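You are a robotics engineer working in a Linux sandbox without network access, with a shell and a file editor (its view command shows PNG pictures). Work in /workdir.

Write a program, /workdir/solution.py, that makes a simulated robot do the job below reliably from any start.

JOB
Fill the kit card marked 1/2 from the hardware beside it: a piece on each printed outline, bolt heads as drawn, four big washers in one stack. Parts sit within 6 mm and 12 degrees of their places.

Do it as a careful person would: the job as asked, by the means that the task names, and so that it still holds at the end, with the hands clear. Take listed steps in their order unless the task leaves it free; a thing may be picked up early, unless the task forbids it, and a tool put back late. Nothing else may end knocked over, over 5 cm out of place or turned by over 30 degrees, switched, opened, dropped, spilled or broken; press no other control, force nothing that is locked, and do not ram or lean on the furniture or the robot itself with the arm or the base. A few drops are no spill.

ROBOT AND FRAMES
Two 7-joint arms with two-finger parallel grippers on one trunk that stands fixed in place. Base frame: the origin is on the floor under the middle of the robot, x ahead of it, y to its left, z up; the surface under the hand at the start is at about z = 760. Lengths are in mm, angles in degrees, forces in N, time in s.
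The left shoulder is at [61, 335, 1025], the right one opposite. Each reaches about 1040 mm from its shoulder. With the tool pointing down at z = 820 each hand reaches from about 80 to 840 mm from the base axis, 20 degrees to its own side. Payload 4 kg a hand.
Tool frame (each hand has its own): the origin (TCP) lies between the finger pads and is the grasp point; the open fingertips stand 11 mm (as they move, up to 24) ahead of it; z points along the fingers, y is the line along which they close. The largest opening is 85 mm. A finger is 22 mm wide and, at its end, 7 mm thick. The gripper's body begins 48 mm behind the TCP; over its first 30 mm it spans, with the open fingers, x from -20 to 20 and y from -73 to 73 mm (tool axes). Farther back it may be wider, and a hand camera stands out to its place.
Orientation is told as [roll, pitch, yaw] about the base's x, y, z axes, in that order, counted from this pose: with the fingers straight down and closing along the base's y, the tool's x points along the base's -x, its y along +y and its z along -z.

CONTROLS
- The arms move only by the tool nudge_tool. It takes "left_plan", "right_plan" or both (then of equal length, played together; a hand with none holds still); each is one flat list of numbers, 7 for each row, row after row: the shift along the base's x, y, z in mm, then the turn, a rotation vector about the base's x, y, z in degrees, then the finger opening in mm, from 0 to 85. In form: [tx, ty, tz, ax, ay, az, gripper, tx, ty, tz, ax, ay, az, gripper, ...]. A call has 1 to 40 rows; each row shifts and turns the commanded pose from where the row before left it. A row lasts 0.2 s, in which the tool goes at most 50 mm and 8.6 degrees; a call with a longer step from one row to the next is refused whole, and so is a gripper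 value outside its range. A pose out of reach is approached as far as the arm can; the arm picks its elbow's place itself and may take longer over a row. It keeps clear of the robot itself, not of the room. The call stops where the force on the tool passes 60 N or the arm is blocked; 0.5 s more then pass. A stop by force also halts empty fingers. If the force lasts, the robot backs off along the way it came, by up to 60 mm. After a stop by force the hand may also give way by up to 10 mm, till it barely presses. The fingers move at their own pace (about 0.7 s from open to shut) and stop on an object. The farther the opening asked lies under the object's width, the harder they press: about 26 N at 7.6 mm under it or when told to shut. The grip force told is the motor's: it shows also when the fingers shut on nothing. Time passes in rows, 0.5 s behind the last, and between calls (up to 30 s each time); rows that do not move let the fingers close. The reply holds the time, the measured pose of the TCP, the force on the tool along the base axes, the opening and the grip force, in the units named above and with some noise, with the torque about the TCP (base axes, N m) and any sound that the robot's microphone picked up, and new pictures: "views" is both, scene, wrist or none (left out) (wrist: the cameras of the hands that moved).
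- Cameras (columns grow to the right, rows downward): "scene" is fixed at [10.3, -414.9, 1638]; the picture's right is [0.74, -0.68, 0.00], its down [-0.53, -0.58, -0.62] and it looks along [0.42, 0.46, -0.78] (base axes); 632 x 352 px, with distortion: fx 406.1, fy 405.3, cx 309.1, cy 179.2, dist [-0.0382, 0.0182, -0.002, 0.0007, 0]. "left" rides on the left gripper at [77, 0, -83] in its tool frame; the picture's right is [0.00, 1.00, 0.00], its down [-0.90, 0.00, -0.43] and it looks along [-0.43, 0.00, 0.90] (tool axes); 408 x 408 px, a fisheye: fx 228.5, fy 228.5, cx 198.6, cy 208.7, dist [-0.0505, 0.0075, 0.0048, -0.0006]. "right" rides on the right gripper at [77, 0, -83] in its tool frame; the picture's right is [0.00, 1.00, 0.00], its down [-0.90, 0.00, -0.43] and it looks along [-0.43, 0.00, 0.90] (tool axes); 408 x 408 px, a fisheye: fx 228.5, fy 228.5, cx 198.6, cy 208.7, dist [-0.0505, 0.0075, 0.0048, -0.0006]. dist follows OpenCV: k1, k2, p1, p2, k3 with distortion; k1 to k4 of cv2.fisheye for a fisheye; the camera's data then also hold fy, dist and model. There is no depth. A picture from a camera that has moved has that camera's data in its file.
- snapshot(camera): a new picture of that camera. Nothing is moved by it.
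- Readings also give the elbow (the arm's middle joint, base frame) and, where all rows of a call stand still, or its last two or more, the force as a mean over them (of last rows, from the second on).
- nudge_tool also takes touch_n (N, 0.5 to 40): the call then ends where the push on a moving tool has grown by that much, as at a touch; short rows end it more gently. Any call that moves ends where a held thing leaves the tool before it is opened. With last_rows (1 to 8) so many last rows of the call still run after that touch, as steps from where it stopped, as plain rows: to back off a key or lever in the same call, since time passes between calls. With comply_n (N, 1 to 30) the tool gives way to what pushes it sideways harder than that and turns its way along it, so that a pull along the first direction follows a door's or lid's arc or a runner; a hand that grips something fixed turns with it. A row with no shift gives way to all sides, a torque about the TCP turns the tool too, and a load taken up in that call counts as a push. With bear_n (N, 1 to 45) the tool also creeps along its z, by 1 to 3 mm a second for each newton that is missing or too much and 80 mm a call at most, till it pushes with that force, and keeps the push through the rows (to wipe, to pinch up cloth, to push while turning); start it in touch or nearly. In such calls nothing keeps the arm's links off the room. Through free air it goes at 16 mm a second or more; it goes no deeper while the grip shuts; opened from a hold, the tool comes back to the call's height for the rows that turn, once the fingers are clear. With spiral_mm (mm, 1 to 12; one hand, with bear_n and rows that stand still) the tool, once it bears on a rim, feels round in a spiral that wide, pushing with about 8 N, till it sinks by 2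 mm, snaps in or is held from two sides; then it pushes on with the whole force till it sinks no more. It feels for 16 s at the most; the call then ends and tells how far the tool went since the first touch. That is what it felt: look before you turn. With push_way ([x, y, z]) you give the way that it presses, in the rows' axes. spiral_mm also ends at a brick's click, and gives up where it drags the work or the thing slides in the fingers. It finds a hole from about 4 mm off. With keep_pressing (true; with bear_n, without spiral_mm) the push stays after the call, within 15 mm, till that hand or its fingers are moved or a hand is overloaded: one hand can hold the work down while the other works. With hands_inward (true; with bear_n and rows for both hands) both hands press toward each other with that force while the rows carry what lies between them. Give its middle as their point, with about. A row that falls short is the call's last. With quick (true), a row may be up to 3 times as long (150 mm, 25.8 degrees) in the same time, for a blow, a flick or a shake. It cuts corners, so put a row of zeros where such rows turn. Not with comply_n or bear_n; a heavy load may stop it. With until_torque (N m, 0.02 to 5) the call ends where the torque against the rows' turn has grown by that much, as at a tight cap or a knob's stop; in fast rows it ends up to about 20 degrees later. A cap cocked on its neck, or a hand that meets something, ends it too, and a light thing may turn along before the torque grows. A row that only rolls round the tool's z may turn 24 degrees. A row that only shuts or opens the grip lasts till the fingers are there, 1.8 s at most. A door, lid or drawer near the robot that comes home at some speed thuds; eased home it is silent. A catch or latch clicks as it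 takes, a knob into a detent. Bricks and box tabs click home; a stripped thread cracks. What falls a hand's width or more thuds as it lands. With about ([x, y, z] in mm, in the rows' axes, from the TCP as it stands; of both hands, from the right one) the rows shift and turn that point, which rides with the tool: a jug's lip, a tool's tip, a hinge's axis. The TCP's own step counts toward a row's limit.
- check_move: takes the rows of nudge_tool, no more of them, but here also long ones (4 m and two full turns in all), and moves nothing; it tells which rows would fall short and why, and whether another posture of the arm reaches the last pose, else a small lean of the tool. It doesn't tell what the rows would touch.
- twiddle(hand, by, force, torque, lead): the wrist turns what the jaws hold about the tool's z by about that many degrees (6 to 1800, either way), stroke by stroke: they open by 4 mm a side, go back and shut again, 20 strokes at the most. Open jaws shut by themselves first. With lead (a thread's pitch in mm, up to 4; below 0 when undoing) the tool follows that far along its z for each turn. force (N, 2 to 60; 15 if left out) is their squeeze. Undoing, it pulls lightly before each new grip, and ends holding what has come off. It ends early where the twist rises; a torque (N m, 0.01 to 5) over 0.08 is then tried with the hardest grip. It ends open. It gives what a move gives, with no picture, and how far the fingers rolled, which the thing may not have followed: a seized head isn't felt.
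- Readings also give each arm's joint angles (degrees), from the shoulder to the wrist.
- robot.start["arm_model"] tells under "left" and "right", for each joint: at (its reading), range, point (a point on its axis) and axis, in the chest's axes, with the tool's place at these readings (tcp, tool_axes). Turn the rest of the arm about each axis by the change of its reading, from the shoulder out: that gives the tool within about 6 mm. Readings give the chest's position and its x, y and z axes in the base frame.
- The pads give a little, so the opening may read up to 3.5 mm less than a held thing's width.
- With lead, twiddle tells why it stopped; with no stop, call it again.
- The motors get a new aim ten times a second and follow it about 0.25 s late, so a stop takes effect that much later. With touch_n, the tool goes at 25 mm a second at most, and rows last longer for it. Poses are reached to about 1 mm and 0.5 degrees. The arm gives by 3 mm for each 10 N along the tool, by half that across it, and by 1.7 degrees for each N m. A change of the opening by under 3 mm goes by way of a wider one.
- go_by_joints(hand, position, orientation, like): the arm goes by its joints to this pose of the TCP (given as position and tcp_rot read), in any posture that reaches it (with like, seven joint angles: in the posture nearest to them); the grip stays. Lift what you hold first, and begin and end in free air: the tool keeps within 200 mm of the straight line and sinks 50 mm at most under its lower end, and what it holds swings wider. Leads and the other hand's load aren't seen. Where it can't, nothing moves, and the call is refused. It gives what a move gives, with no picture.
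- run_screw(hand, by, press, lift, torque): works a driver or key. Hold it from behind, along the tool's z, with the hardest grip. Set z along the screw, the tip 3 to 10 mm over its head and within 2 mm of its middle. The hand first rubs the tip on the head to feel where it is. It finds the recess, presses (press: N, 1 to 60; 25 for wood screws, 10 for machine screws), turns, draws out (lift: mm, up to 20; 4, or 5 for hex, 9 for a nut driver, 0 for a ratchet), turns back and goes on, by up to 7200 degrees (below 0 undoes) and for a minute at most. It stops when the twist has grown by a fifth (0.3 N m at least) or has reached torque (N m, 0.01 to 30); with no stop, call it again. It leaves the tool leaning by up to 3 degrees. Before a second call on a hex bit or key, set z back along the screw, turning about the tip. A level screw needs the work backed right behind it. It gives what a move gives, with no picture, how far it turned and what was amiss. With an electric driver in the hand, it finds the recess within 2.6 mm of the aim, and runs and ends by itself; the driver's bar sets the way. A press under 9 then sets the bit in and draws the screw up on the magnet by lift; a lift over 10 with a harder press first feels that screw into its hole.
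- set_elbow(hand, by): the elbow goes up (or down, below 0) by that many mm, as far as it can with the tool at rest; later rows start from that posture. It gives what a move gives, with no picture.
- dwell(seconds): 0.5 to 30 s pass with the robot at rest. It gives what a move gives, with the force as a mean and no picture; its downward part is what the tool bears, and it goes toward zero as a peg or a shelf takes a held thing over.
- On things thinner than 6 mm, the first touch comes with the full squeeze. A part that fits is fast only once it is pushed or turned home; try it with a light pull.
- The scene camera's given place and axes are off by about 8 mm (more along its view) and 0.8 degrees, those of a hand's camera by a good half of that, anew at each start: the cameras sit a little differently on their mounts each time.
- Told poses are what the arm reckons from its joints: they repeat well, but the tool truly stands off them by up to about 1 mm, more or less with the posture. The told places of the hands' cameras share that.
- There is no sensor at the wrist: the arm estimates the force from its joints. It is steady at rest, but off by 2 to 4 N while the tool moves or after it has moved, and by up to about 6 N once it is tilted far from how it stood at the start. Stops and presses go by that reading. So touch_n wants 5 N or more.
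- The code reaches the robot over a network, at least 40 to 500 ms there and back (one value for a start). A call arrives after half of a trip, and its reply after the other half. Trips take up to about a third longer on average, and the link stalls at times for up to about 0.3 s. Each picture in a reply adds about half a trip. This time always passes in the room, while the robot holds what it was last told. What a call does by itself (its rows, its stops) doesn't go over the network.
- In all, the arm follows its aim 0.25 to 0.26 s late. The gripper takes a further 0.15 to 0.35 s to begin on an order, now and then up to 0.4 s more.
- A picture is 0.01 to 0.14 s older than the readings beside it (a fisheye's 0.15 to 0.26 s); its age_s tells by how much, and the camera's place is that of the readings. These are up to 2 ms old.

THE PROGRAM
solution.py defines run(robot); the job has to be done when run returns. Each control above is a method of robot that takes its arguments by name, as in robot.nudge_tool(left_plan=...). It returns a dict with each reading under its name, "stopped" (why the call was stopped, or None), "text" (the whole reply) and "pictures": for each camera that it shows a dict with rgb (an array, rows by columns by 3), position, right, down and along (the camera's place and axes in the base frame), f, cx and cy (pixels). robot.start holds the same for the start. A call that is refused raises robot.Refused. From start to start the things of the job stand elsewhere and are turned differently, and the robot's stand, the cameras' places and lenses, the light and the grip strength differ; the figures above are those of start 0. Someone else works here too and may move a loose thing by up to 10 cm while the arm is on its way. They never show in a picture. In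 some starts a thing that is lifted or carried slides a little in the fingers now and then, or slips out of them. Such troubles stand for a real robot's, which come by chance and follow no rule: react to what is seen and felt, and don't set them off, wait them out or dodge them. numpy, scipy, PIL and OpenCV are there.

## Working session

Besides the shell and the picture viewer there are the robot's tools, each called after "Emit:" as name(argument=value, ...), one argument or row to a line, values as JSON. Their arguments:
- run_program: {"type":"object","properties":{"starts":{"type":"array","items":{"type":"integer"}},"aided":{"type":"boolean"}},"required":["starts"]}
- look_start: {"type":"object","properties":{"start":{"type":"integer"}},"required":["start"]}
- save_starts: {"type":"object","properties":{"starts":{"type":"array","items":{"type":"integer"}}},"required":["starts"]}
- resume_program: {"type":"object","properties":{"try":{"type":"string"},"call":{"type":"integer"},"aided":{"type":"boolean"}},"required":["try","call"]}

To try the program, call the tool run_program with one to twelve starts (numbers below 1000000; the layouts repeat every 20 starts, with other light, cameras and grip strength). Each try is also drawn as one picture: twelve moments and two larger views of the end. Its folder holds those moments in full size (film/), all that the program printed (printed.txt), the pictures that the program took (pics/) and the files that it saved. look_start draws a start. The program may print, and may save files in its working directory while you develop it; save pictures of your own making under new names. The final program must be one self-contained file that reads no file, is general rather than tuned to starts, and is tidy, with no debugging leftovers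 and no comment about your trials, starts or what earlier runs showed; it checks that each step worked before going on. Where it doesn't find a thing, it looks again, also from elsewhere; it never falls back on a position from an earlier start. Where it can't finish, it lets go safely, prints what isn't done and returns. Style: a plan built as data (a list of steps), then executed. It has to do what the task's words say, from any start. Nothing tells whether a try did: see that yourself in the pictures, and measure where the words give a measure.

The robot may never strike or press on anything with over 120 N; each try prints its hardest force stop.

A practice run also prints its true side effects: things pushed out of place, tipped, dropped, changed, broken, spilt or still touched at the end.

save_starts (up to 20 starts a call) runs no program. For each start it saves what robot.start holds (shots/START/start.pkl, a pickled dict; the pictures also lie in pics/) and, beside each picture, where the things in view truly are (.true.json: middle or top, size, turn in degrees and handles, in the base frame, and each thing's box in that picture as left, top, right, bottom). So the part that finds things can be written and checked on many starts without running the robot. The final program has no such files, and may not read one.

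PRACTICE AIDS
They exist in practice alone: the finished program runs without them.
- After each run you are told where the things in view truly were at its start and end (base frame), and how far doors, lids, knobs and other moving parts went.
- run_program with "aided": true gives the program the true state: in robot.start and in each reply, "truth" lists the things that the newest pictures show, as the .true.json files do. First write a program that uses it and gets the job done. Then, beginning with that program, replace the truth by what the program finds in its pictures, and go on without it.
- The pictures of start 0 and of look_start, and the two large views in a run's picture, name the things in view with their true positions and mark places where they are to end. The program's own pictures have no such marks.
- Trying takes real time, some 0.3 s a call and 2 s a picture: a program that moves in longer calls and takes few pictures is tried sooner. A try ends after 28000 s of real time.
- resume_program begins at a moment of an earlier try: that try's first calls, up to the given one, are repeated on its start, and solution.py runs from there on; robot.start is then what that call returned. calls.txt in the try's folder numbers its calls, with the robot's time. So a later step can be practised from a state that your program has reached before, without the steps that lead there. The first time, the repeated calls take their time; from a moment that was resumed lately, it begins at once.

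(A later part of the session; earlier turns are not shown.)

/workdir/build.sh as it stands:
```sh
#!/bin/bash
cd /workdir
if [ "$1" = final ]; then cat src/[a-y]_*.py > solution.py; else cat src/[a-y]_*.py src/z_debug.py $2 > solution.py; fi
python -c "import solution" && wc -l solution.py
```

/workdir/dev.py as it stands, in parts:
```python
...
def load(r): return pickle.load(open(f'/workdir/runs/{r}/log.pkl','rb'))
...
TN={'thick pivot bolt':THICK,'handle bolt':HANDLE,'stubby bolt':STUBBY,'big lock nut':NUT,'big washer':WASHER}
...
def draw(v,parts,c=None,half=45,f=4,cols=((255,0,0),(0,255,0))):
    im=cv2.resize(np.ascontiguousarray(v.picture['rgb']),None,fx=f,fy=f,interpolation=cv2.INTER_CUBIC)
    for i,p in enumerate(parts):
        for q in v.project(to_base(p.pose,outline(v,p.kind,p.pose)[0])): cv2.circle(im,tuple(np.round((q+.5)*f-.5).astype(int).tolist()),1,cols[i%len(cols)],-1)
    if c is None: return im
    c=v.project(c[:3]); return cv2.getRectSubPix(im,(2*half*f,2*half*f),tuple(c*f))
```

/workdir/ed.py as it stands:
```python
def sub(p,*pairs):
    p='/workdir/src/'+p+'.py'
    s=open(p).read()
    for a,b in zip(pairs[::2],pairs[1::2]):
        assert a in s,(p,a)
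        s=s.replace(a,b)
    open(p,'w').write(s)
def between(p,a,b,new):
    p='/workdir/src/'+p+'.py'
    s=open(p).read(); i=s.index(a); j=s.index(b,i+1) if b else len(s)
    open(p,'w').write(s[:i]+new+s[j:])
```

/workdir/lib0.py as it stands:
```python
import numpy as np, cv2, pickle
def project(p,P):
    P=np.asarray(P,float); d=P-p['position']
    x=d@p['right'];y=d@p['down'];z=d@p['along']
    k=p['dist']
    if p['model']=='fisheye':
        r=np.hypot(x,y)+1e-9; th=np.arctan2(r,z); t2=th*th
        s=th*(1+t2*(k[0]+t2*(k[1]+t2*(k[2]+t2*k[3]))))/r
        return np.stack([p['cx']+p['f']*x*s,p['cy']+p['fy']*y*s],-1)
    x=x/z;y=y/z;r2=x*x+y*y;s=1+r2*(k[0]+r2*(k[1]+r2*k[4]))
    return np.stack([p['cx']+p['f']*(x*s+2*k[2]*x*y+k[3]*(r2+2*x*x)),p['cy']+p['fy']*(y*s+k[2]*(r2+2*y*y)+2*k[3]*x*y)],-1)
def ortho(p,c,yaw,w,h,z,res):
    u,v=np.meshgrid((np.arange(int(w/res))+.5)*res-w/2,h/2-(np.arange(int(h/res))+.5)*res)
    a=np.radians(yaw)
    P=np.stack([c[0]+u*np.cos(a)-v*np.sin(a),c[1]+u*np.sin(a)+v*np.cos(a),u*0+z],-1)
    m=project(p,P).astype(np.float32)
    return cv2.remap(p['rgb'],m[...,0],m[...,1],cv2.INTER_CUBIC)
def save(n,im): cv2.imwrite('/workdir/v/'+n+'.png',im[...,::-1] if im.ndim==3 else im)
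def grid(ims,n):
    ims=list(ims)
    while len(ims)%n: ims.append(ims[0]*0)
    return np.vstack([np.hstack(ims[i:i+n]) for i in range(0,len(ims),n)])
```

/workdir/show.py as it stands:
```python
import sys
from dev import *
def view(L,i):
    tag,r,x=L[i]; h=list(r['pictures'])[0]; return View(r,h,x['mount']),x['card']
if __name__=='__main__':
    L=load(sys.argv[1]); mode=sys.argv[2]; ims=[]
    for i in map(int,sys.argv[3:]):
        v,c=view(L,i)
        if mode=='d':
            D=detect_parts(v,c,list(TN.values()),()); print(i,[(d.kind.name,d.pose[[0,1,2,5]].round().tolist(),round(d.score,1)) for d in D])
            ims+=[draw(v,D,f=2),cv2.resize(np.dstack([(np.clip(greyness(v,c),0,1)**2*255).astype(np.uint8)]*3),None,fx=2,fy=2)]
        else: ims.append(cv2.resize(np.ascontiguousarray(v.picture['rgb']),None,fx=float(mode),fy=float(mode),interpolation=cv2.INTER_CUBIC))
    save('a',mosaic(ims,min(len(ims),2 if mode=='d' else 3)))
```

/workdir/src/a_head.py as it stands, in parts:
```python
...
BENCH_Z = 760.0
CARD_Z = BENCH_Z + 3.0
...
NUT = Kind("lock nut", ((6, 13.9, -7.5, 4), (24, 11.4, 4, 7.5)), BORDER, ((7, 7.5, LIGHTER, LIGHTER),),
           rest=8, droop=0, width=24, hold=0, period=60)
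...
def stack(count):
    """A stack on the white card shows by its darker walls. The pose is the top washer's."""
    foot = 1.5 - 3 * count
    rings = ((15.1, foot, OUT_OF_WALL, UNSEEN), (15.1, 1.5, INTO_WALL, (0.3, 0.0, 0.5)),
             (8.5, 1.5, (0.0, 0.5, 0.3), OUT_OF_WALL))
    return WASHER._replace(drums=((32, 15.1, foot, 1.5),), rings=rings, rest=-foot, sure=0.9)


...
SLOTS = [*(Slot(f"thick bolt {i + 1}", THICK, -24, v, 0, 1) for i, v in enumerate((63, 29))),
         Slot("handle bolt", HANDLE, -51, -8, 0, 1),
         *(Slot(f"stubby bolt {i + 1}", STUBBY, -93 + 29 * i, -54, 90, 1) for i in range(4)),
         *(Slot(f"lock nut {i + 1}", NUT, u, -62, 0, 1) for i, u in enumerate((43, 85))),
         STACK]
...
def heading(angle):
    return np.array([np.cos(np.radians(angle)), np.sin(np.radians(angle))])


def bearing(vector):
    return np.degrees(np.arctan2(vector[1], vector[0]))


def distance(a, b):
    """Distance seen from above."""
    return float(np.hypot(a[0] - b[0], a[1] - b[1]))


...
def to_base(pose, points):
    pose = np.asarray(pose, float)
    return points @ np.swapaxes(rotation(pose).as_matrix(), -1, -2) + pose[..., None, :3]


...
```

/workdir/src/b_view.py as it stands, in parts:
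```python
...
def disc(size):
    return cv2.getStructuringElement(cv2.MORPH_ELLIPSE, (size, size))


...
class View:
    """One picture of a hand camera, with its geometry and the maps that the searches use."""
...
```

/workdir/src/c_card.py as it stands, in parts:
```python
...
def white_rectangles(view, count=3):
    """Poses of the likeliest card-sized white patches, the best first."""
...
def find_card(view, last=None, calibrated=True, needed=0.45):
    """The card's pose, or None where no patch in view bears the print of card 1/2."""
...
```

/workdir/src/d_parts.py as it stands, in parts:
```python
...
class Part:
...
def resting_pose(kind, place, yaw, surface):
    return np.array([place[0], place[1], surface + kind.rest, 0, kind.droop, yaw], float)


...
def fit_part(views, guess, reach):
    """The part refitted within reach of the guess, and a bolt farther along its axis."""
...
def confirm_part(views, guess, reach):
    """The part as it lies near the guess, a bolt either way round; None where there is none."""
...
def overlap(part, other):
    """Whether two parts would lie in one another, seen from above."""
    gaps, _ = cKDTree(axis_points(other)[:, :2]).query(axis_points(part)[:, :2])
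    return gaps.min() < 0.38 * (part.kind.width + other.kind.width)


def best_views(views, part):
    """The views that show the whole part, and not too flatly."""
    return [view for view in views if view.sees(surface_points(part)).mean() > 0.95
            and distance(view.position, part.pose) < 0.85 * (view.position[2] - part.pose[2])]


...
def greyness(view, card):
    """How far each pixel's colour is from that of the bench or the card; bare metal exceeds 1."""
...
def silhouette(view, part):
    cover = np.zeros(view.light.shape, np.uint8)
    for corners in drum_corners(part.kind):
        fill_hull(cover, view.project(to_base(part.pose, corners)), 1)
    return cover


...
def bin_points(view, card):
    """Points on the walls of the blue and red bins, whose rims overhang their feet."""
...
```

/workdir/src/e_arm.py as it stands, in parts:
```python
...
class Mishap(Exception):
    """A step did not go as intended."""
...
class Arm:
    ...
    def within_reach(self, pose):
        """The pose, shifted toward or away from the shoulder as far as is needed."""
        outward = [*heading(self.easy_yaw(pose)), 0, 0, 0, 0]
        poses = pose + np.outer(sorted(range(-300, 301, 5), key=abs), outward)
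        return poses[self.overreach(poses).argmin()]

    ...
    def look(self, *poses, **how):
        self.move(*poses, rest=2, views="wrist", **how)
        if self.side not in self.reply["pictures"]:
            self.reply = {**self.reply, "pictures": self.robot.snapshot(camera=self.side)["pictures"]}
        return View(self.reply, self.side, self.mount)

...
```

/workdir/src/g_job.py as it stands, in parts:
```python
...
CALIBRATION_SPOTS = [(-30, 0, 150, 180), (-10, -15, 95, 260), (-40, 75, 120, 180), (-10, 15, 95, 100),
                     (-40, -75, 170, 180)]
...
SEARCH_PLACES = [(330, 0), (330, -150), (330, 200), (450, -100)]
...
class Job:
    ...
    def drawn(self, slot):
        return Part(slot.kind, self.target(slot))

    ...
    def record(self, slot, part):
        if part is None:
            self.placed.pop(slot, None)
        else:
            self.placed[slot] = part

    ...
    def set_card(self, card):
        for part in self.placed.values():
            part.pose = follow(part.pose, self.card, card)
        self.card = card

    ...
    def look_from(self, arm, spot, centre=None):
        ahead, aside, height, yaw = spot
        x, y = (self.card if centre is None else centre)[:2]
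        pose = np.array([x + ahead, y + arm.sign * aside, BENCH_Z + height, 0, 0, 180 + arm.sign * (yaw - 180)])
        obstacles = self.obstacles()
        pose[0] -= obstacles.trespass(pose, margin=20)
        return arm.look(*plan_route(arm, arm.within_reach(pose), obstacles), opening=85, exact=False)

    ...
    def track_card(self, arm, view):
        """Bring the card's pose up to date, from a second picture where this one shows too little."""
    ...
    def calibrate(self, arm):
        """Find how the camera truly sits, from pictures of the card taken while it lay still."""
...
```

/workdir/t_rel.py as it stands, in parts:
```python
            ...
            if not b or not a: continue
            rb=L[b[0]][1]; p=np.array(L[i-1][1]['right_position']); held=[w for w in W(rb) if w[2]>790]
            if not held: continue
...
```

View /workdir/v/a.png

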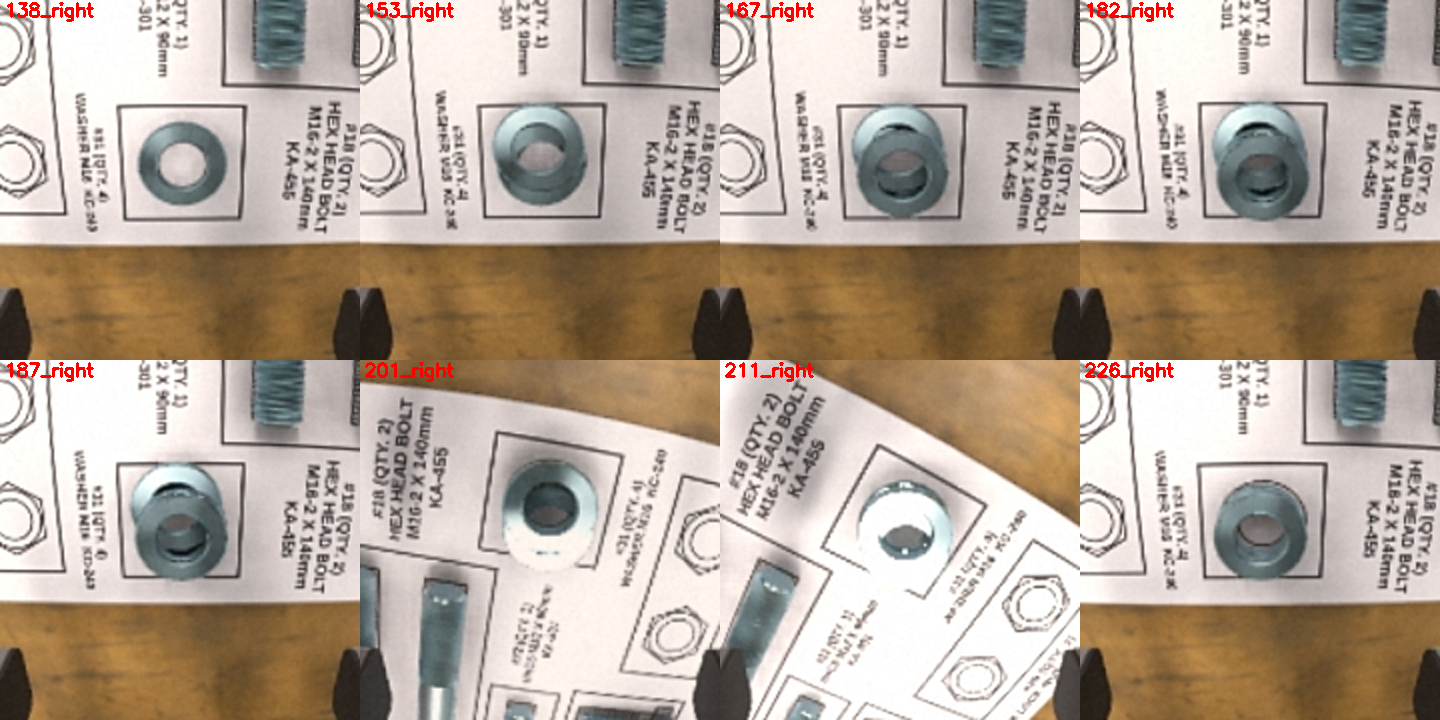

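```bash
cd /workdir; python - <<'E'
from dev import *
import json
ims=[]
for r in ('032_start310021','032_start754499','033_start865505'):
    F=sorted(glob.glob(f'/workdir/runs/{r}/pics/*{"left" if "7544" in r else "right"}.png'))[1:]
    P=[np.array(json.load(open(f[:-4]+'.json'))['position']) for f in F]
    k=[i for i in range(10,len(F)) if P[i][2]>1005][0]
    for i in (k-1,min(k+5,len(F)-1)):
        print(r,F[i][-13:],P[i])
        im=cv2.resize(np.ascontiguousarray(cv2.imread(F[i])[...,::-1]),None,fx=1.25,fy=1.25); cv2.putText(im,r[9:]+' '+F[i].split('/')[-1][:3],(150,24),0,0.7,(255,0,0),2); ims.append(im)
save('a',mosaic(ims[0::2]+ims[1::2],3))
E
```

```text
032_start310021 214_right.png [ 497.2 -191.5  942. ]
032_start310021 221_right.png [488.4 -95.7 957. ]
032_start754499 /078_left.png [417.4  88.6 942.6]
032_start754499 /086_left.png [533.9 -12.5 956.5]
033_start865505 082_right.png [ 629.1 -178.  1012.6]
033_start865505 098_right.png [ 452.8 -113.7  941.9]
```

View /workdir/v/a.png

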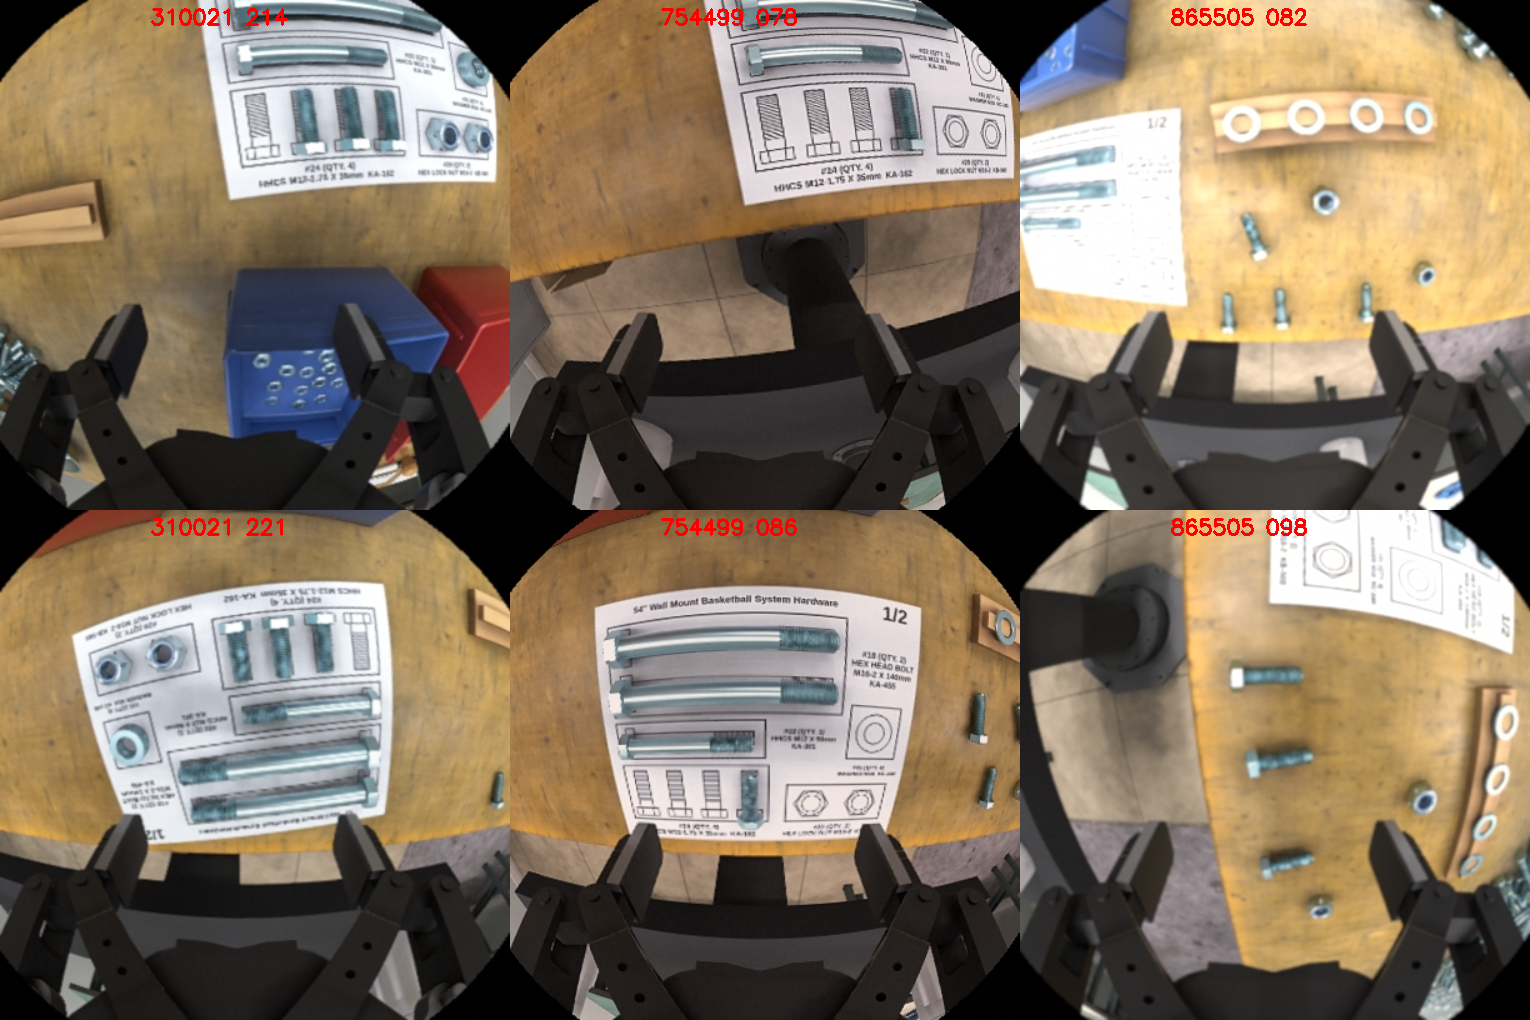

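```bash
cd /workdir; cat > t_empty.py <<'E'
import sys,re,time
from dev import *
from show import view
R=[]
def feats(views,c,p):
    g=[];d=[]
    for v in views:
        own=silhouette(v,p); ring=cv2.dilate(own,disc(21))>cv2.dilate(own,disc(7))
        g.append((greyness(v,c)[own>0]>1).mean()); d.append(np.percentile(v.redness[ring],60)-np.mean(v.redness[own>0]))
    return np.mean(g),np.mean(d)
for d in sorted(sum([glob.glob(f'runs/{a}*') for a in sys.argv[2:]],[])):
    if not os.path.exists(d+'/log.pkl'): continue
    run=d[5:]; L=load(run)
    if 'truth' not in L[0][1]: continue
    q=[];ni=0
    for i,(t,r,x) in enumerate(L[:-1]):
        if t.endswith('inspect/look_from/look'):
            q.append(i)
            if len(q)<4: continue
            I=q; q=[]; ni+=1
            if ni>3: continue
            S=SLOTS[:-1]
        elif t.endswith('improve/look_down_on/look') and r['pictures']: I=[i]; S=None
        else: continue
        c=L[i+1][2]['card']; V=[view(L,k)[0] for k in I if L[k][1]['pictures']]
        T=[Part(TN[t['name']],np.array([*t['centre'],0,TN[t['name']].droop,t['yaw']],float)) for k in I for t in L[k][1]['truth'] if t['name'] in TN]
        dr=lambda s:Part(s.kind,resting_pose(s.kind,to_base(c,np.array([[s.u,s.v,0.]]))[0],c[5]+s.turn,CARD_Z))
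        if S is None:
            h=list(r['pictures'])[0]; hp=np.r_[r[h+'_position'],r[h+'_tcp_rot']]; p=to_base(hp,np.array([[-55.,0,0]]))[0]
            k=min(SLOTS,key=lambda s:distance(dr(s).pose,p)).kind; S=[s for s in SLOTS[:-1] if s.kind is k]
        for s in S:
            W=best_views(V,dr(s))
            if not W: continue
            real=any(t.kind is s.kind and distance(t.pose,dr(s).pose)<7 for t in T)
            if not real and any(overlap(t,dr(s)) for t in T): continue
            f=confirm_part(W,Part(s.kind,dr(s).pose),8) or fit_part(W,dr(s),8)
            R.append((s.kind.name,len(I)>1,real,f.score,*feats(W,c,f),distance(f.pose,dr(s).pose),len(W),run,i,s.name))
pickle.dump(R,open(f'/tmp/empty{sys.argv[1]}.pkl','wb'))
E
(OMP_NUM_THREADS=1 python t_empty.py a 01 > /tmp/a.log 2>&1 &  OMP_NUM_THREADS=1 python t_empty.py b 02 03 > /tmp/b.log 2>&1; wait); cat /tmp/a.log /tmp/b.log | tail; cat > t_empty2.py <<'E'
import pickle,numpy as np
R=sum([pickle.load(open(f'/tmp/empty{k}.pkl','rb')) for k in 'ab'],[])
for key in sorted({r[:3] for r in R}):
    Q=np.array([r[3:8] for r in R if r[:3]==key]); P=[0,3,50] if key[2] else [50,97,100]
    print(key,len(Q),*[f'{n} {np.round(np.percentile(Q[:,j],P),3 if j==2 else 2).tolist()}' for j,n in enumerate(('score','metal','tint'))],'minviews',Q[:,4].min())
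for r in R:
    if (r[3]>1.35 and not r[2]) or (r[2] and r[3]<1.55): print([round(float(a),2) if isinstance(a,(float,np.floating)) else a for a in r])
E
python t_empty2.py | head -50
```

```text
Still running in the background as job /tmp/bash_jobs.1000/4e019265984f (pid 7487).
```

```bash
cat /tmp/bash_jobs.1000/4e019265984f/stdout | cut -c1-190
```

```text
('handle bolt', False, False) 1 score [0.68, 0.68, 0.68] metal [0.0, 0.0, 0.0] tint [0.005, 0.005, 0.005] minviews 1.0
('handle bolt', False, True) 65 score [2.09, 2.18, 2.44] metal [0.72, 0.79, 0.89] tint [0.102, 0.105, 0.12] minviews 1.0
('handle bolt', True, False) 17 score [0.46, 0.52, 0.52] metal [0.0, 0.1, 0.1] tint [0.005, 0.03, 0.032] minviews 4.0
('handle bolt', True, True) 152 score [2.0, 2.08, 2.29] metal [0.71, 0.82, 0.88] tint [0.104, 0.112, 0.123] minviews 4.0
('lock nut', False, False) 71 score [0.45, 0.56, 0.6] metal [0.0, 0.0, 0.0] tint [0.002, 0.013, 0.019] minviews 1.0
('lock nut', False, True) 205 score [1.69, 1.83, 2.03] metal [0.37, 0.52, 0.63] tint [0.041, 0.057, 0.066] minviews 1.0
('lock nut', True, False) 261 score [0.29, 0.39, 0.53] metal [0.0, 0.0, 0.12] tint [0.005, 0.017, 0.021] minviews 2.0
('lock nut', True, True) 79 score [0.72, 2.11, 2.32] metal [0.2, 0.59, 0.75] tint [0.02, 0.072, 0.09] minviews 2.0
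('stubby bolt', False, False) 406 score [0.78, 1.09, 1.59] metal [0.0, 0.12, 0.33] tint [0.003, 0.146, 0.186] minviews 1.0
('stubby bolt', False, True) 680 score [2.14, 2.28, 2.57] metal [0.74, 0.78, 0.84] tint [0.14, 0.155, 0.171] minviews 1.0
('stubby bolt', True, False) 357 score [0.52, 0.91, 1.01] metal [0.0, 0.16, 0.35] tint [0.014, 0.167, 0.193] minviews 2.0
('stubby bolt', True, True) 320 score [0.84, 2.16, 2.33] metal [0.1, 0.8, 0.86] tint [0.018, 0.148, 0.16] minviews 2.0
('thick bolt', False, False) 66 score [0.73, 0.91, 0.92] metal [0.02, 0.03, 0.03] tint [0.004, 0.012, 0.019] minviews 1.0
('thick bolt', False, True) 198 score [2.03, 2.09, 2.38] metal [0.68, 0.73, 0.83] tint [0.095, 0.1, 0.12] minviews 1.0
('thick bolt', True, False) 17 score [0.49, 0.56, 0.58] metal [0.0, 0.06, 0.06] tint [0.005, 0.017, 0.017] minviews 4.0
('thick bolt', True, True) 321 score [2.12, 2.19, 2.46] metal [0.56, 0.61, 0.72] tint [0.084, 0.095, 0.108] minviews 3.0
['stubby bolt', False, False, 1.5, 0.04, 0.18, 32.01, 1, '010_start1', 177, 'stubby bolt 1']
['stubby bolt', True, True, 0.84, 0.1, 0.02, 22.75, 4, '010_start1', 205, 'stubby bolt 4']
['lock nut', True, True, 0.72, 0.2, 0.02, 4.87, 4, '010_start1', 205, 'lock nut 1']
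['stubby bolt', True, True, 1.27, 0.41, 0.08, 5.62, 4, '010_start1', 227, 'stubby bolt 2']
['stubby bolt', False, False, 1.59, 0.0, 0.19, 26.44, 1, '011_start1', 159, 'stubby bolt 1']
['stubby bolt', False, False, 1.51, 0.0, 0.19, 25.48, 1, '024_start56', 57, 'stubby bolt 1']
```

```bash
cd /workdir; python - <<'E'
from dev import *
import json
ims=[]
for n in ('215','222','235'):
    f=f'/workdir/runs/033_start865505/pics/{n}_right.png'; j=json.load(open(f[:-4]+'.json')); j['rgb']=np.ascontiguousarray(cv2.imread(f)[...,::-1])
    A=np.stack([j[k] for k in('right','down','along')],1); yaw=bearing(A[:,0])-90
    hand=np.r_[j['position'],0,0,yaw]; hand[:3]=to_base(hand,np.array([[77.,0,-83]]))[0]
    v=View({'pictures':{'right':j},'right_position':hand[:3],'right_tcp_rot':hand[3:],'right_gripper_width':85},'right',np.zeros(6))
    p=fit_part([v],Part(NUT,resting_pose(NUT,(498,-17),147,CARD_Z)),10); print(n,p.pose,p.score)
    ims.append(draw(v,[p],c=p.pose,half=60))
save('a',mosaic(ims,3))
E
```

```text
215 [494.4 -14.  771.    0.    0.  149. ] 1.2743841449663391
222 [499.8 -18.5 771.    0.    0.  145. ] 1.9178898264082243
235 [496.4 -19.6 771.    0.    0.  149. ] 2.014018200444377
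```

View /workdir/v/a.png

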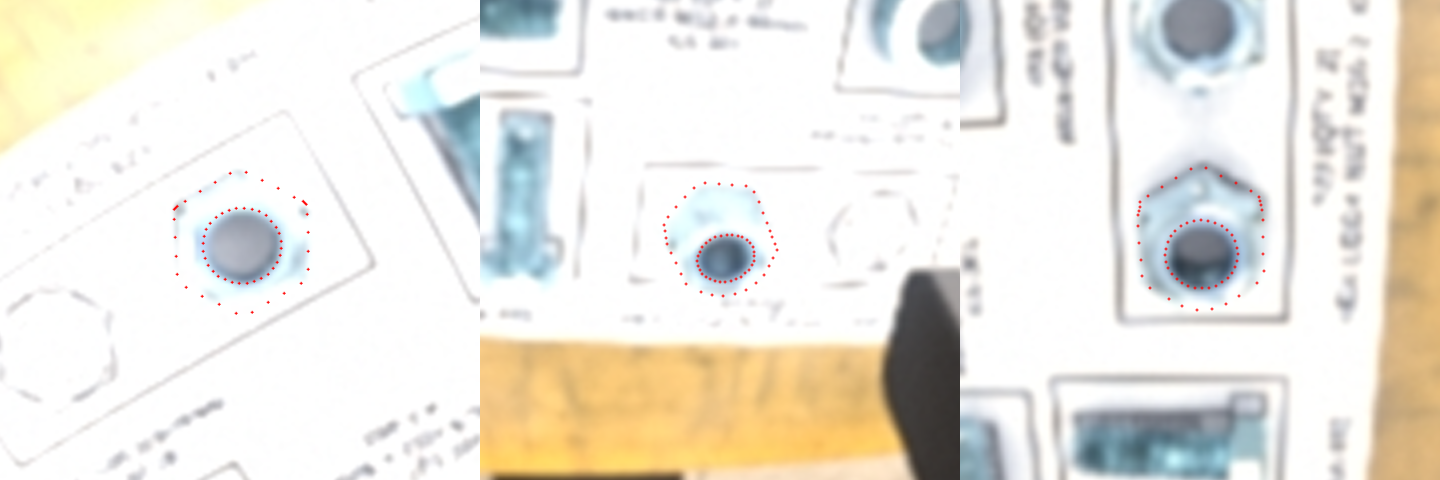

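```bash
cd /workdir; cat > t_exp.py <<'E'
from dev import *
import json
R={}
for d in sorted(glob.glob('/workdir/runs/0[123]*')):
    for h in ('left','right'):
        F=sorted(glob.glob(f'{d}/pics/*{h}.png'))[1:]
        if len(F)<12: continue
        v=[]
        for f in F[:14]:
            im=cv2.imread(f)[:300].astype(float); b,g,r=np.moveaxis(im,-1,0)
            wood=(r>1.5*b)&(g>1.2*b)&(g>50); v.append((np.median(g[wood]),(im.min(2)>248).mean()))
        R[d.split('start')[1],h]=(*np.median(v,0),np.max(v,0)[1],d)
Q=sorted(R.items(),key=lambda kv:kv[1][0]); print(len(Q),np.percentile([v[0] for _,v in Q],[0,5,25,50,75,95,100]))
for k,v in Q[:2]+Q[-8:]: print(k,v[0],round(v[1],2),round(v[2],2),v[3][14:])
ims=[]
for k,v in Q[-3:]:
    F=sorted(glob.glob(f'{v[3]}/pics/*{k[1]}.png'))[1:]; F=F[1:6] if k[1]=='left' else F[:5]
    ims+=[np.ascontiguousarray(cv2.imread(f)[:300,44:364,::-1]) for f in F]
save('a',mosaic(ims,5))
E
python t_exp.py
```

```text
158 [ 92.5 118.1 132.5 137.8 146.9 163.7 190. ]
('49', 'left') 92.5 0.0 0.0 019_start49
('8', 'left') 93.0 0.0 0.0 011_start8
('57', 'right') 164.5 0.1 0.15 025_start57
('1006', 'right') 166.25 0.12 0.21 028_start1006
('59', 'right') 167.0 0.01 0.12 026_start59
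('55', 'right') 167.5 0.12 0.23 025_start55
('215865', 'right') 168.0 0.04 0.19 029_start215865
('6015', 'right') 169.5 0.13 0.25 028_start6015
('4', 'right') 172.0 0.11 0.2 010_start4
('865505', 'right') 190.0 0.2 0.28 033_start865505
```

View /workdir/v/a.png

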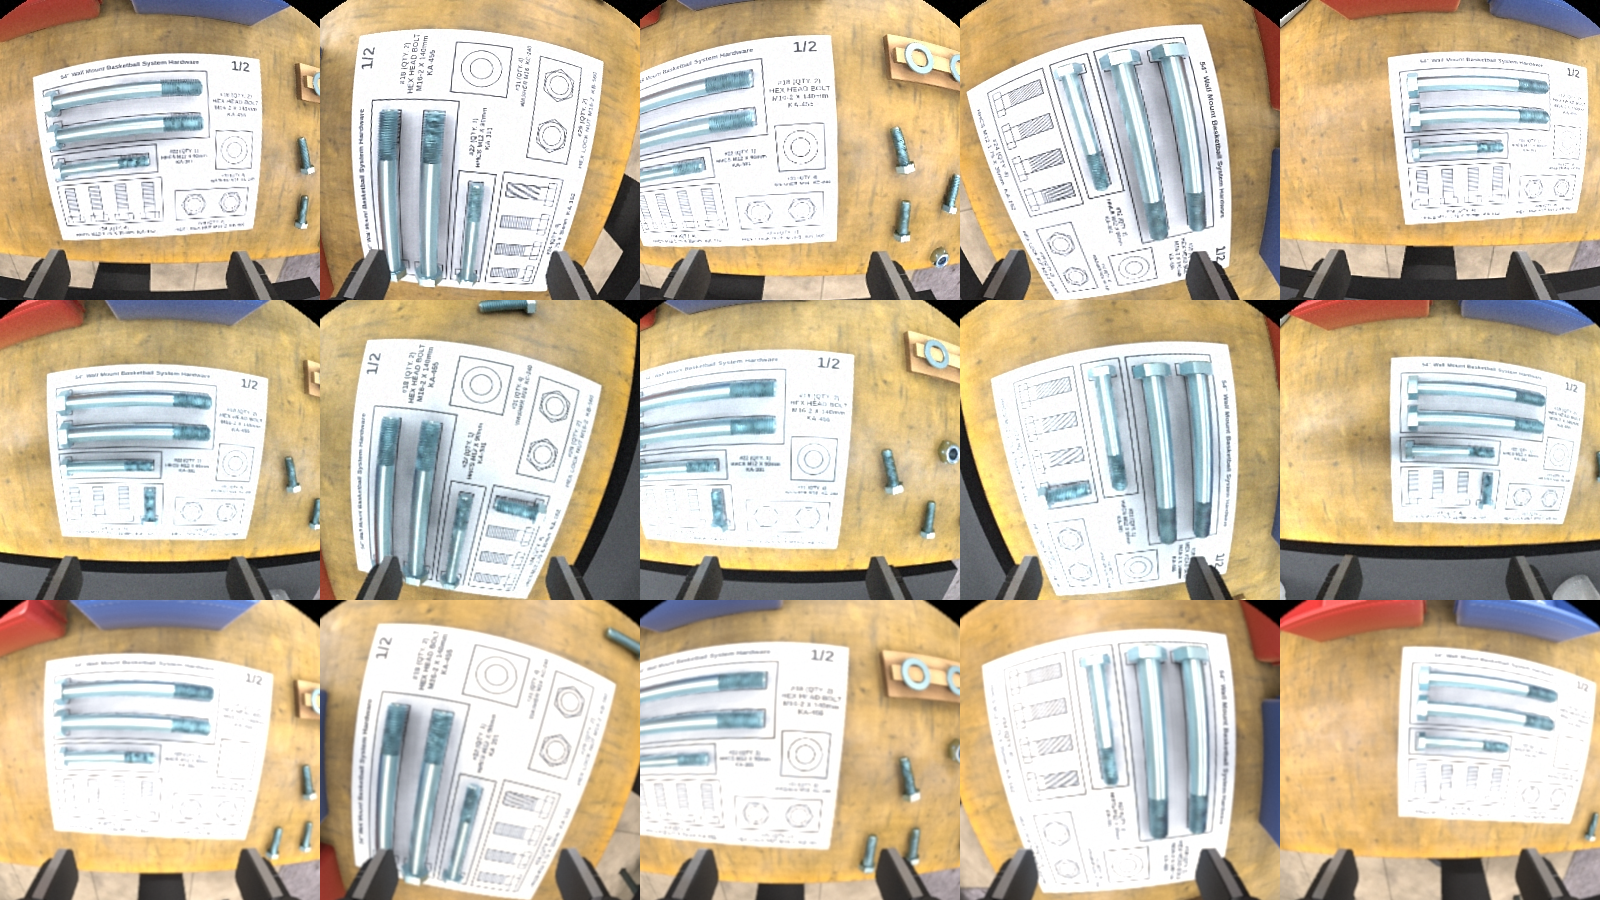

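```bash
cd /workdir; PYTHONPATH=. python - <<'E'
from ed import sub, between
between('g_job','    def track_card(','    def calibrate(','''    def track_card(self, arm, view):
        """Bring the card's pose up to date, from further pictures where this one shows too little."""
        card = find_card(view, self.card, needed=0.35)
        for height in (130, 90):
            if card is None:
                over = np.r_[self.card[:2] + 30 * heading(arm.aim[5]), BENCH_Z + height, 0, 0, arm.aim[5]]
                card = find_card(arm.look(arm.within_reach(over), stride=30), self.card, needed=0.35)
        if card is None:
            raise Mishap("the card is not in sight")
        self.set_card(card)

    def locate_card(self, arm):
        views = [View(self.robot.start, side, np.zeros(6)) for side in self.arms]
        patches = [next(white_rectangles(view)) for view in views]
        places = [patch for patch in patches if abs(patch[1]) < 250 and 250 < patch[0] < 650]
        for place, spot in itertools.product(places + SEARCH_PLACES, CALIBRATION_SPOTS[:2]):
            view = self.look_from(arm, spot, place)
            self.card = find_card(view, calibrated=False)
            if self.card is not None:
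                self.bins = bin_points(view, self.card)
                return
        raise Mishap("card 1/2 is not to be seen")

''')
sub('g_job','''            if showing:
                self.record(slot, confirm_part(showing, self.drawn(slot), 8))
''','''            if showing:
                seen = confirm_part(showing, self.drawn(slot), 8)
                self.record(slot, seen if seen and is_metal(showing, self.card, seen) else None)
''')
sub('d_parts','''def bench_area(''','''def is_metal(views, card, part):
    """False where the edges that fit the part are only those of the card and its print."""
    return any((greyness(view, card)[silhouette(view, part) > 0] > 1).mean() > 0.15 for view in views)


def bench_area(''')
E
cat > sab_b.py <<'E'
# brighten the pictures for practice only
def _after(s, r):
    for h, p in r['pictures'].items():
        G = s.__dict__.setdefault('gain', {})
        im = np.asarray(p['rgb'], float)
        if h not in G:
            R_, g, b = np.moveaxis(im[:300], -1, 0); G[h] = 205 / np.median(g[(R_ > 1.5 * b) & (g > 1.2 * b) & (g > 50)]); print('gain', h, round(G[h], 2))
        p['rgb'] = np.clip(im * G[h], 0, 255).astype(np.uint8)
    return r
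E
./build.sh dev sab_b.py; python - <<'E'
from dev import *
for d in sorted(glob.glob('/workdir/runs/028*')+glob.glob('/workdir/runs/027*')):
    L=pickle.load(open(d+'/log.pkl','rb')); print(d[14:],[(t[:11],r['left_position']) for t,r,_ in L[4:9] if r['pictures']][:3], L[9][2]['card'][:2])
E
```

```text
1445 solution.py
027_start62 [('locate_card', [357.1, -50.1, 909.9]), ('calibrate/l', [355.9, -51.7, 910.3]), ('calibrate/l', [376.5, -66.6, 854.3])] [386.3 -51.9]
027_start64 [('locate_card', [307.1, -111.1, 909.8]), ('calibrate/l', [310.7, -115.6, 909.7]), ('calibrate/l', [330.3, -130.1, 855.3])] [ 340.1 -115.6]
027_start66 [('locate_card', [321.6, 98.1, 910.0]), ('calibrate/l', [322.8, 110.6, 910.0]), ('calibrate/l', [343.0, 95.3, 854.3])] [352.2 109.7]
027_start68 [('locate_card', [311.7, 3.7, 910.1]), ('calibrate/l', [309.4, 9.1, 910.2]), ('calibrate/l', [329.4, -5.9, 854.8])] [339.4   8.9]
028_start1006 [('locate_card', [321.1, 104.2, 909.7]), ('calibrate/l', [321.5, 103.4, 909.7]), ('calibrate/l', [342.3, 87.8, 855.1])] [351.7 102.8]
028_start2019 [('locate_card', [444.5, -8.1, 909.7]), ('calibrate/l', [441.0, -17.2, 910.3]), ('calibrate/l', [460.8, -31.3, 854.8])] [470.7 -16.8]
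028_start3012 [('locate_card', [329.7, 90.3, 910.3]), ('calibrate/l', [318.1, 80.5, 910.4]), ('calibrate/l', [338.1, 65.1, 855.0])] [348.8  80.5]
028_start4001 [('locate_card', [392.3, -96.7, 910.1]), ('calibrate/l', [398.6, -95.1, 910.7]), ('calibrate/l', [418.3, -110.7, 854.2])] [428.5 -95. ]
028_start5008 [('locate_card', [305.9, -0.6, 909.7]), ('calibrate/l', [311.1, 13.2, 910.0]), ('calibrate/l', [331.9, -2.3, 854.8])] [342.   12.9]
028_start6015 [('locate_card', [413.0, -95.4, 910.0]), ('calibrate/l', [416.8, -84.0, 910.5]), ('calibrate/l', [437.0, -98.5, 854.9])] [446.7 -83.9]
```

```bash
cd /workdir; PYTHONPATH=. python - <<'E'
from ed import sub
sub('g_job','''        for place, spot in itertools.product(places + SEARCH_PLACES, CALIBRATION_SPOTS[:2]):
''','''        high, low = CALIBRATION_SPOTS[:2]
        for spot, place in [*itertools.product((high, low), places), *itertools.product([high], SEARCH_PLACES)]:
''')
E
./build.sh dev sab_b.py
```

```text
1446 solution.py
```

Emit:
run_program(
  starts=[865505,70,73],
  aided=true,
)

```text
start 865505: the program ran to its end; ended at 558 s after 205 calls; force stops 0; side effects: none; picture: runs/034_start865505/film.png
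truly, at the start (base frame, mm): pivot hardware card middle [561.0, 22.0, 761.0], turned -93.0 degrees; thick pivot bolt middle [535.0, 225.0, 770.0], turned 3.0 degrees; thick pivot bolt middle [530.0, 285.0, 770.0], turned -2.0 degrees; handle bolt middle [511.0, 397.0, 768.0], turned 123.0 degrees; stubby bolt middle [450.0, -136.0, 768.0], turned -2.0 degrees; stubby bolt middle [456.0, -191.0, 768.0], turned 5.0 degrees; stubby bolt middle [461.0, -282.0, 768.0], turned 9.0 degrees; stubby bolt middle [536.0, -165.0, 768.0], turned 21.0 degrees; big lock nut middle [569.0, -227.0, 768.0], turned 132.0 degrees; big lock nut middle [494.0, -348.0, 768.0], turned -25.0 degrees; big washer middle [635.0, -158.0, 781.0], turned -83.0 degrees; big washer middle [641.0, -208.0, 781.0], turned -83.0 degrees; big washer middle [647.0, -257.0, 781.0], turned -83.0 degrees; big washer middle [652.0, -307.0, 781.0], turned -83.0 degrees; washer strip middle [644.0, -232.0, 770.0], turned -83.0 degrees; reject bin middle [790.0, 175.0, 805.0], turned 90.0 degrees
truly, at the end (base frame, mm): pivot hardware card middle [562.0, 22.0, 761.0], turned -93.0 degrees; thick pivot bolt middle [626.0, 42.0, 773.0], turned -93.0 degrees; thick pivot bolt middle [592.0, 44.0, 773.0], turned -93.0 degrees; handle bolt middle [557.0, 71.0, 770.0], turned -93.0 degrees; stubby bolt middle [511.0, 89.0, 770.0], turned -4.0 degrees; stubby bolt middle [510.0, 59.0, 770.0], turned -4.0 degrees; stubby bolt middle [508.0, 31.0, 770.0], turned -4.0 degrees; stubby bolt middle [514.0, 118.0, 770.0], turned -3.0 degrees; big lock nut middle [497.0, -17.0, 771.0], turned 146.0 degrees; big lock nut middle [495.0, -60.0, 771.0], turned -33.0 degrees; big washer middle [555.0, -66.0, 764.0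], turned -93.0 degrees; big washer middle [555.0, -66.0, 767.0], turned -93.0 degrees; big washer middle [555.0, -66.0, 770.0], turned -93.0 degrees; big washer middle [555.0, -66.0, 773.0], turned -93.0 degrees; washer strip middle [644.0, -232.0, 770.0], turned -83.0 degrees
truly, parts that move: battery fan vanes turns from 0 (shut) to 180 (open) degrees: 0 at the start, 0 to 0 on the way, 0 at the end
gain left 1.15
gain right 0.98
lock nut 1: the part is not on its outline; looking again
The card is filled.
calls 206 pics 82

start 70: the program ran to its end; ended at 549 s after 202 calls; force stops 0; side effects: none; picture: runs/034_start70/film.png
truly, at the start (base frame, mm): pivot hardware card middle [506.0, 4.0, 761.0], turned -96.0 degrees; thick pivot bolt middle [485.0, 175.0, 770.0], turned 3.0 degrees; thick pivot bolt middle [544.0, 293.0, 770.0], turned -89.0 degrees; handle bolt middle [443.0, 229.0, 768.0], turned 175.0 degrees; stubby bolt middle [432.0, -173.0, 768.0], turned -4.0 degrees; stubby bolt middle [416.0, -243.0, 768.0], turned 3.0 degrees; stubby bolt middle [479.0, -311.0, 768.0], turned 24.0 degrees; stubby bolt middle [498.0, -197.0, 768.0], turned 1.0 degrees; big lock nut middle [499.0, -436.0, 768.0], turned -34.0 degrees; big lock nut middle [498.0, -259.0, 768.0], turned -125.0 degrees; big washer middle [599.0, -202.0, 781.0], turned -85.0 degrees; big washer middle [603.0, -251.0, 781.0], turned -85.0 degrees; big washer middle [607.0, -301.0, 781.0], turned -85.0 degrees; big washer middle [612.0, -351.0, 781.0], turned -85.0 degrees; washer strip middle [605.0, -276.0, 770.0], turned -85.0 degrees; reject bin middle [740.0, 125.0, 805.0], turned 90.0 degrees
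truly, at the end (base frame, mm): pivot hardware card middle [505.0, 4.0, 761.0], turned -96.0 degrees; thick pivot bolt middle [570.0, 22.0, 773.0], turned -96.0 degrees; thick pivot bolt middle [535.0, 25.0, 773.0], turned -96.0 degrees; handle bolt middle [501.0, 55.0, 770.0], turned -96.0 degrees; stubby bolt middle [462.0, 102.0, 770.0], turned -6.0 degrees; stubby bolt middle [454.0, 44.0, 770.0], turned -6.0 degrees; stubby bolt middle [453.0, 15.0, 770.0], turned -5.0 degrees; stubby bolt middle [458.0, 71.0, 770.0], turned -6.0 degrees; big lock nut middle [436.0, -74.0, 771.0], turned -36.0 degrees; big lock nut middle [440.0, -33.0, 771.0], turned -95.0 degrees; big washer middle [496.0, -83.0, 764.0], turned -96.0 degrees; big washer middle [496.0, -83.0, 767.0], turned -96.0 degrees; big washer middle [496.0, -83.0, 770.0], turned -96.0 degrees; big washer middle [496.0, -83.0, 773.0], turned -96.0 degrees; washer strip middle [605.0, -276.0, 770.0], turned -85.0 degrees; battery fan vanes middle [789.0, 292.0, 1025.0], turned to 0.0 degrees (shut 0.0, open 180.0)
truly, parts that move: battery fan vanes turns from 0 (shut) to 180 (open) degrees: 0 at the start, 0 to 0 on the way, 0 at the end; battery fan speed dial turns from 0 (shut) to 120 (open) degrees: 0 at the start, 0 to 0 on the way, 0 at the end
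gain left 1.51
gain right 1.63
lock nut 2: the part is not on its outline; looking again
The card is filled.
calls 203 pics 79

start 73: the program ran to its end; ended at 56 s after 14 calls; force stops 0; side effects: none; picture: runs/034_start73/film.png
truly, at the start (base frame, mm): pivot hardware card middle [397.0, 53.0, 761.0], turned -83.0 degrees; thick pivot bolt middle [385.0, 225.0, 770.0], turned 3.0 degrees; thick pivot bolt middle [380.0, 285.0, 770.0], turned -2.0 degrees; handle bolt middle [339.0, 374.0, 768.0], turned 109.0 degrees; stubby bolt middle [320.0, -126.0, 768.0], turned -8.0 degrees; stubby bolt middle [365.0, -196.0, 768.0], turned 11.0 degrees; stubby bolt middle [323.0, -279.0, 768.0], turned -3.0 degrees; stubby bolt middle [396.0, -138.0, 768.0], turned 32.0 degrees; big lock nut middle [411.0, -343.0, 768.0], turned 117.0 degrees; big lock nut middle [332.0, -354.0, 768.0], turned 50.0 degrees; big washer middle [473.0, -127.0, 781.0], turned -88.0 degrees; big washer middle [475.0, -177.0, 781.0], turned -88.0 degrees; big washer middle [476.0, -227.0, 781.0], turned -88.0 degrees; big washer middle [477.0, -277.0, 781.0], turned -88.0 degrees; washer strip middle [475.0, -202.0, 770.0], turned -88.0 degrees; small washer middle [565.0, 54.0, 765.0], turned 145.0 degrees
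truly, at the end (base frame, mm): pivot hardware card middle [397.0, 53.0, 761.0], turned -83.0 degrees; thick pivot bolt middle [385.0, 225.0, 770.0], turned 3.0 degrees; thick pivot bolt middle [380.0, 285.0, 770.0], turned -2.0 degrees; handle bolt middle [339.0, 374.0, 768.0], turned 109.0 degrees; stubby bolt middle [320.0, -126.0, 768.0], turned -8.0 degrees; stubby bolt middle [365.0, -196.0, 768.0], turned 11.0 degrees; stubby bolt middle [323.0, -279.0, 768.0], turned -3.0 degrees; stubby bolt middle [396.0, -138.0, 768.0], turned 32.0 degrees; big lock nut middle [411.0, -343.0, 768.0], turned 117.0 degrees; big lock nut middle [332.0, -354.0, 768.0], turned 50.0 degrees; big washer middle [473.0, -127.0, 781.0], turned -88.0 degrees; big washer middle [475.0, -177.0, 781.0], turned -88.0 degrees; big washer middle [476.0, -227.0, 781.0], turned -88.0 degrees; big washer middle [477.0, -277.0, 781.0], turned -88.0 degrees; battery fan vanes middle [688.0, 342.0, 1025.0], turned to 0.0 degrees (shut 0.0, open 180.0); battery fan middle [662.0, 374.0, 959.0], turned 40.0 degrees
truly, parts that move: battery fan vanes turns from 0 (shut) to 180 (open) degrees: 0 at the start, 0 to 0 on the way, 0 at the end
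gain left 1.44
locate_card: card 1/2 is not to be seen
Not done: thick bolt 1, thick bolt 2, handle bolt, stubby bolt 1, stubby bolt 2, stubby bolt 3, stubby bolt 4, lock nut 1, lock nut 2, washer stack
calls 15 pics 9
```

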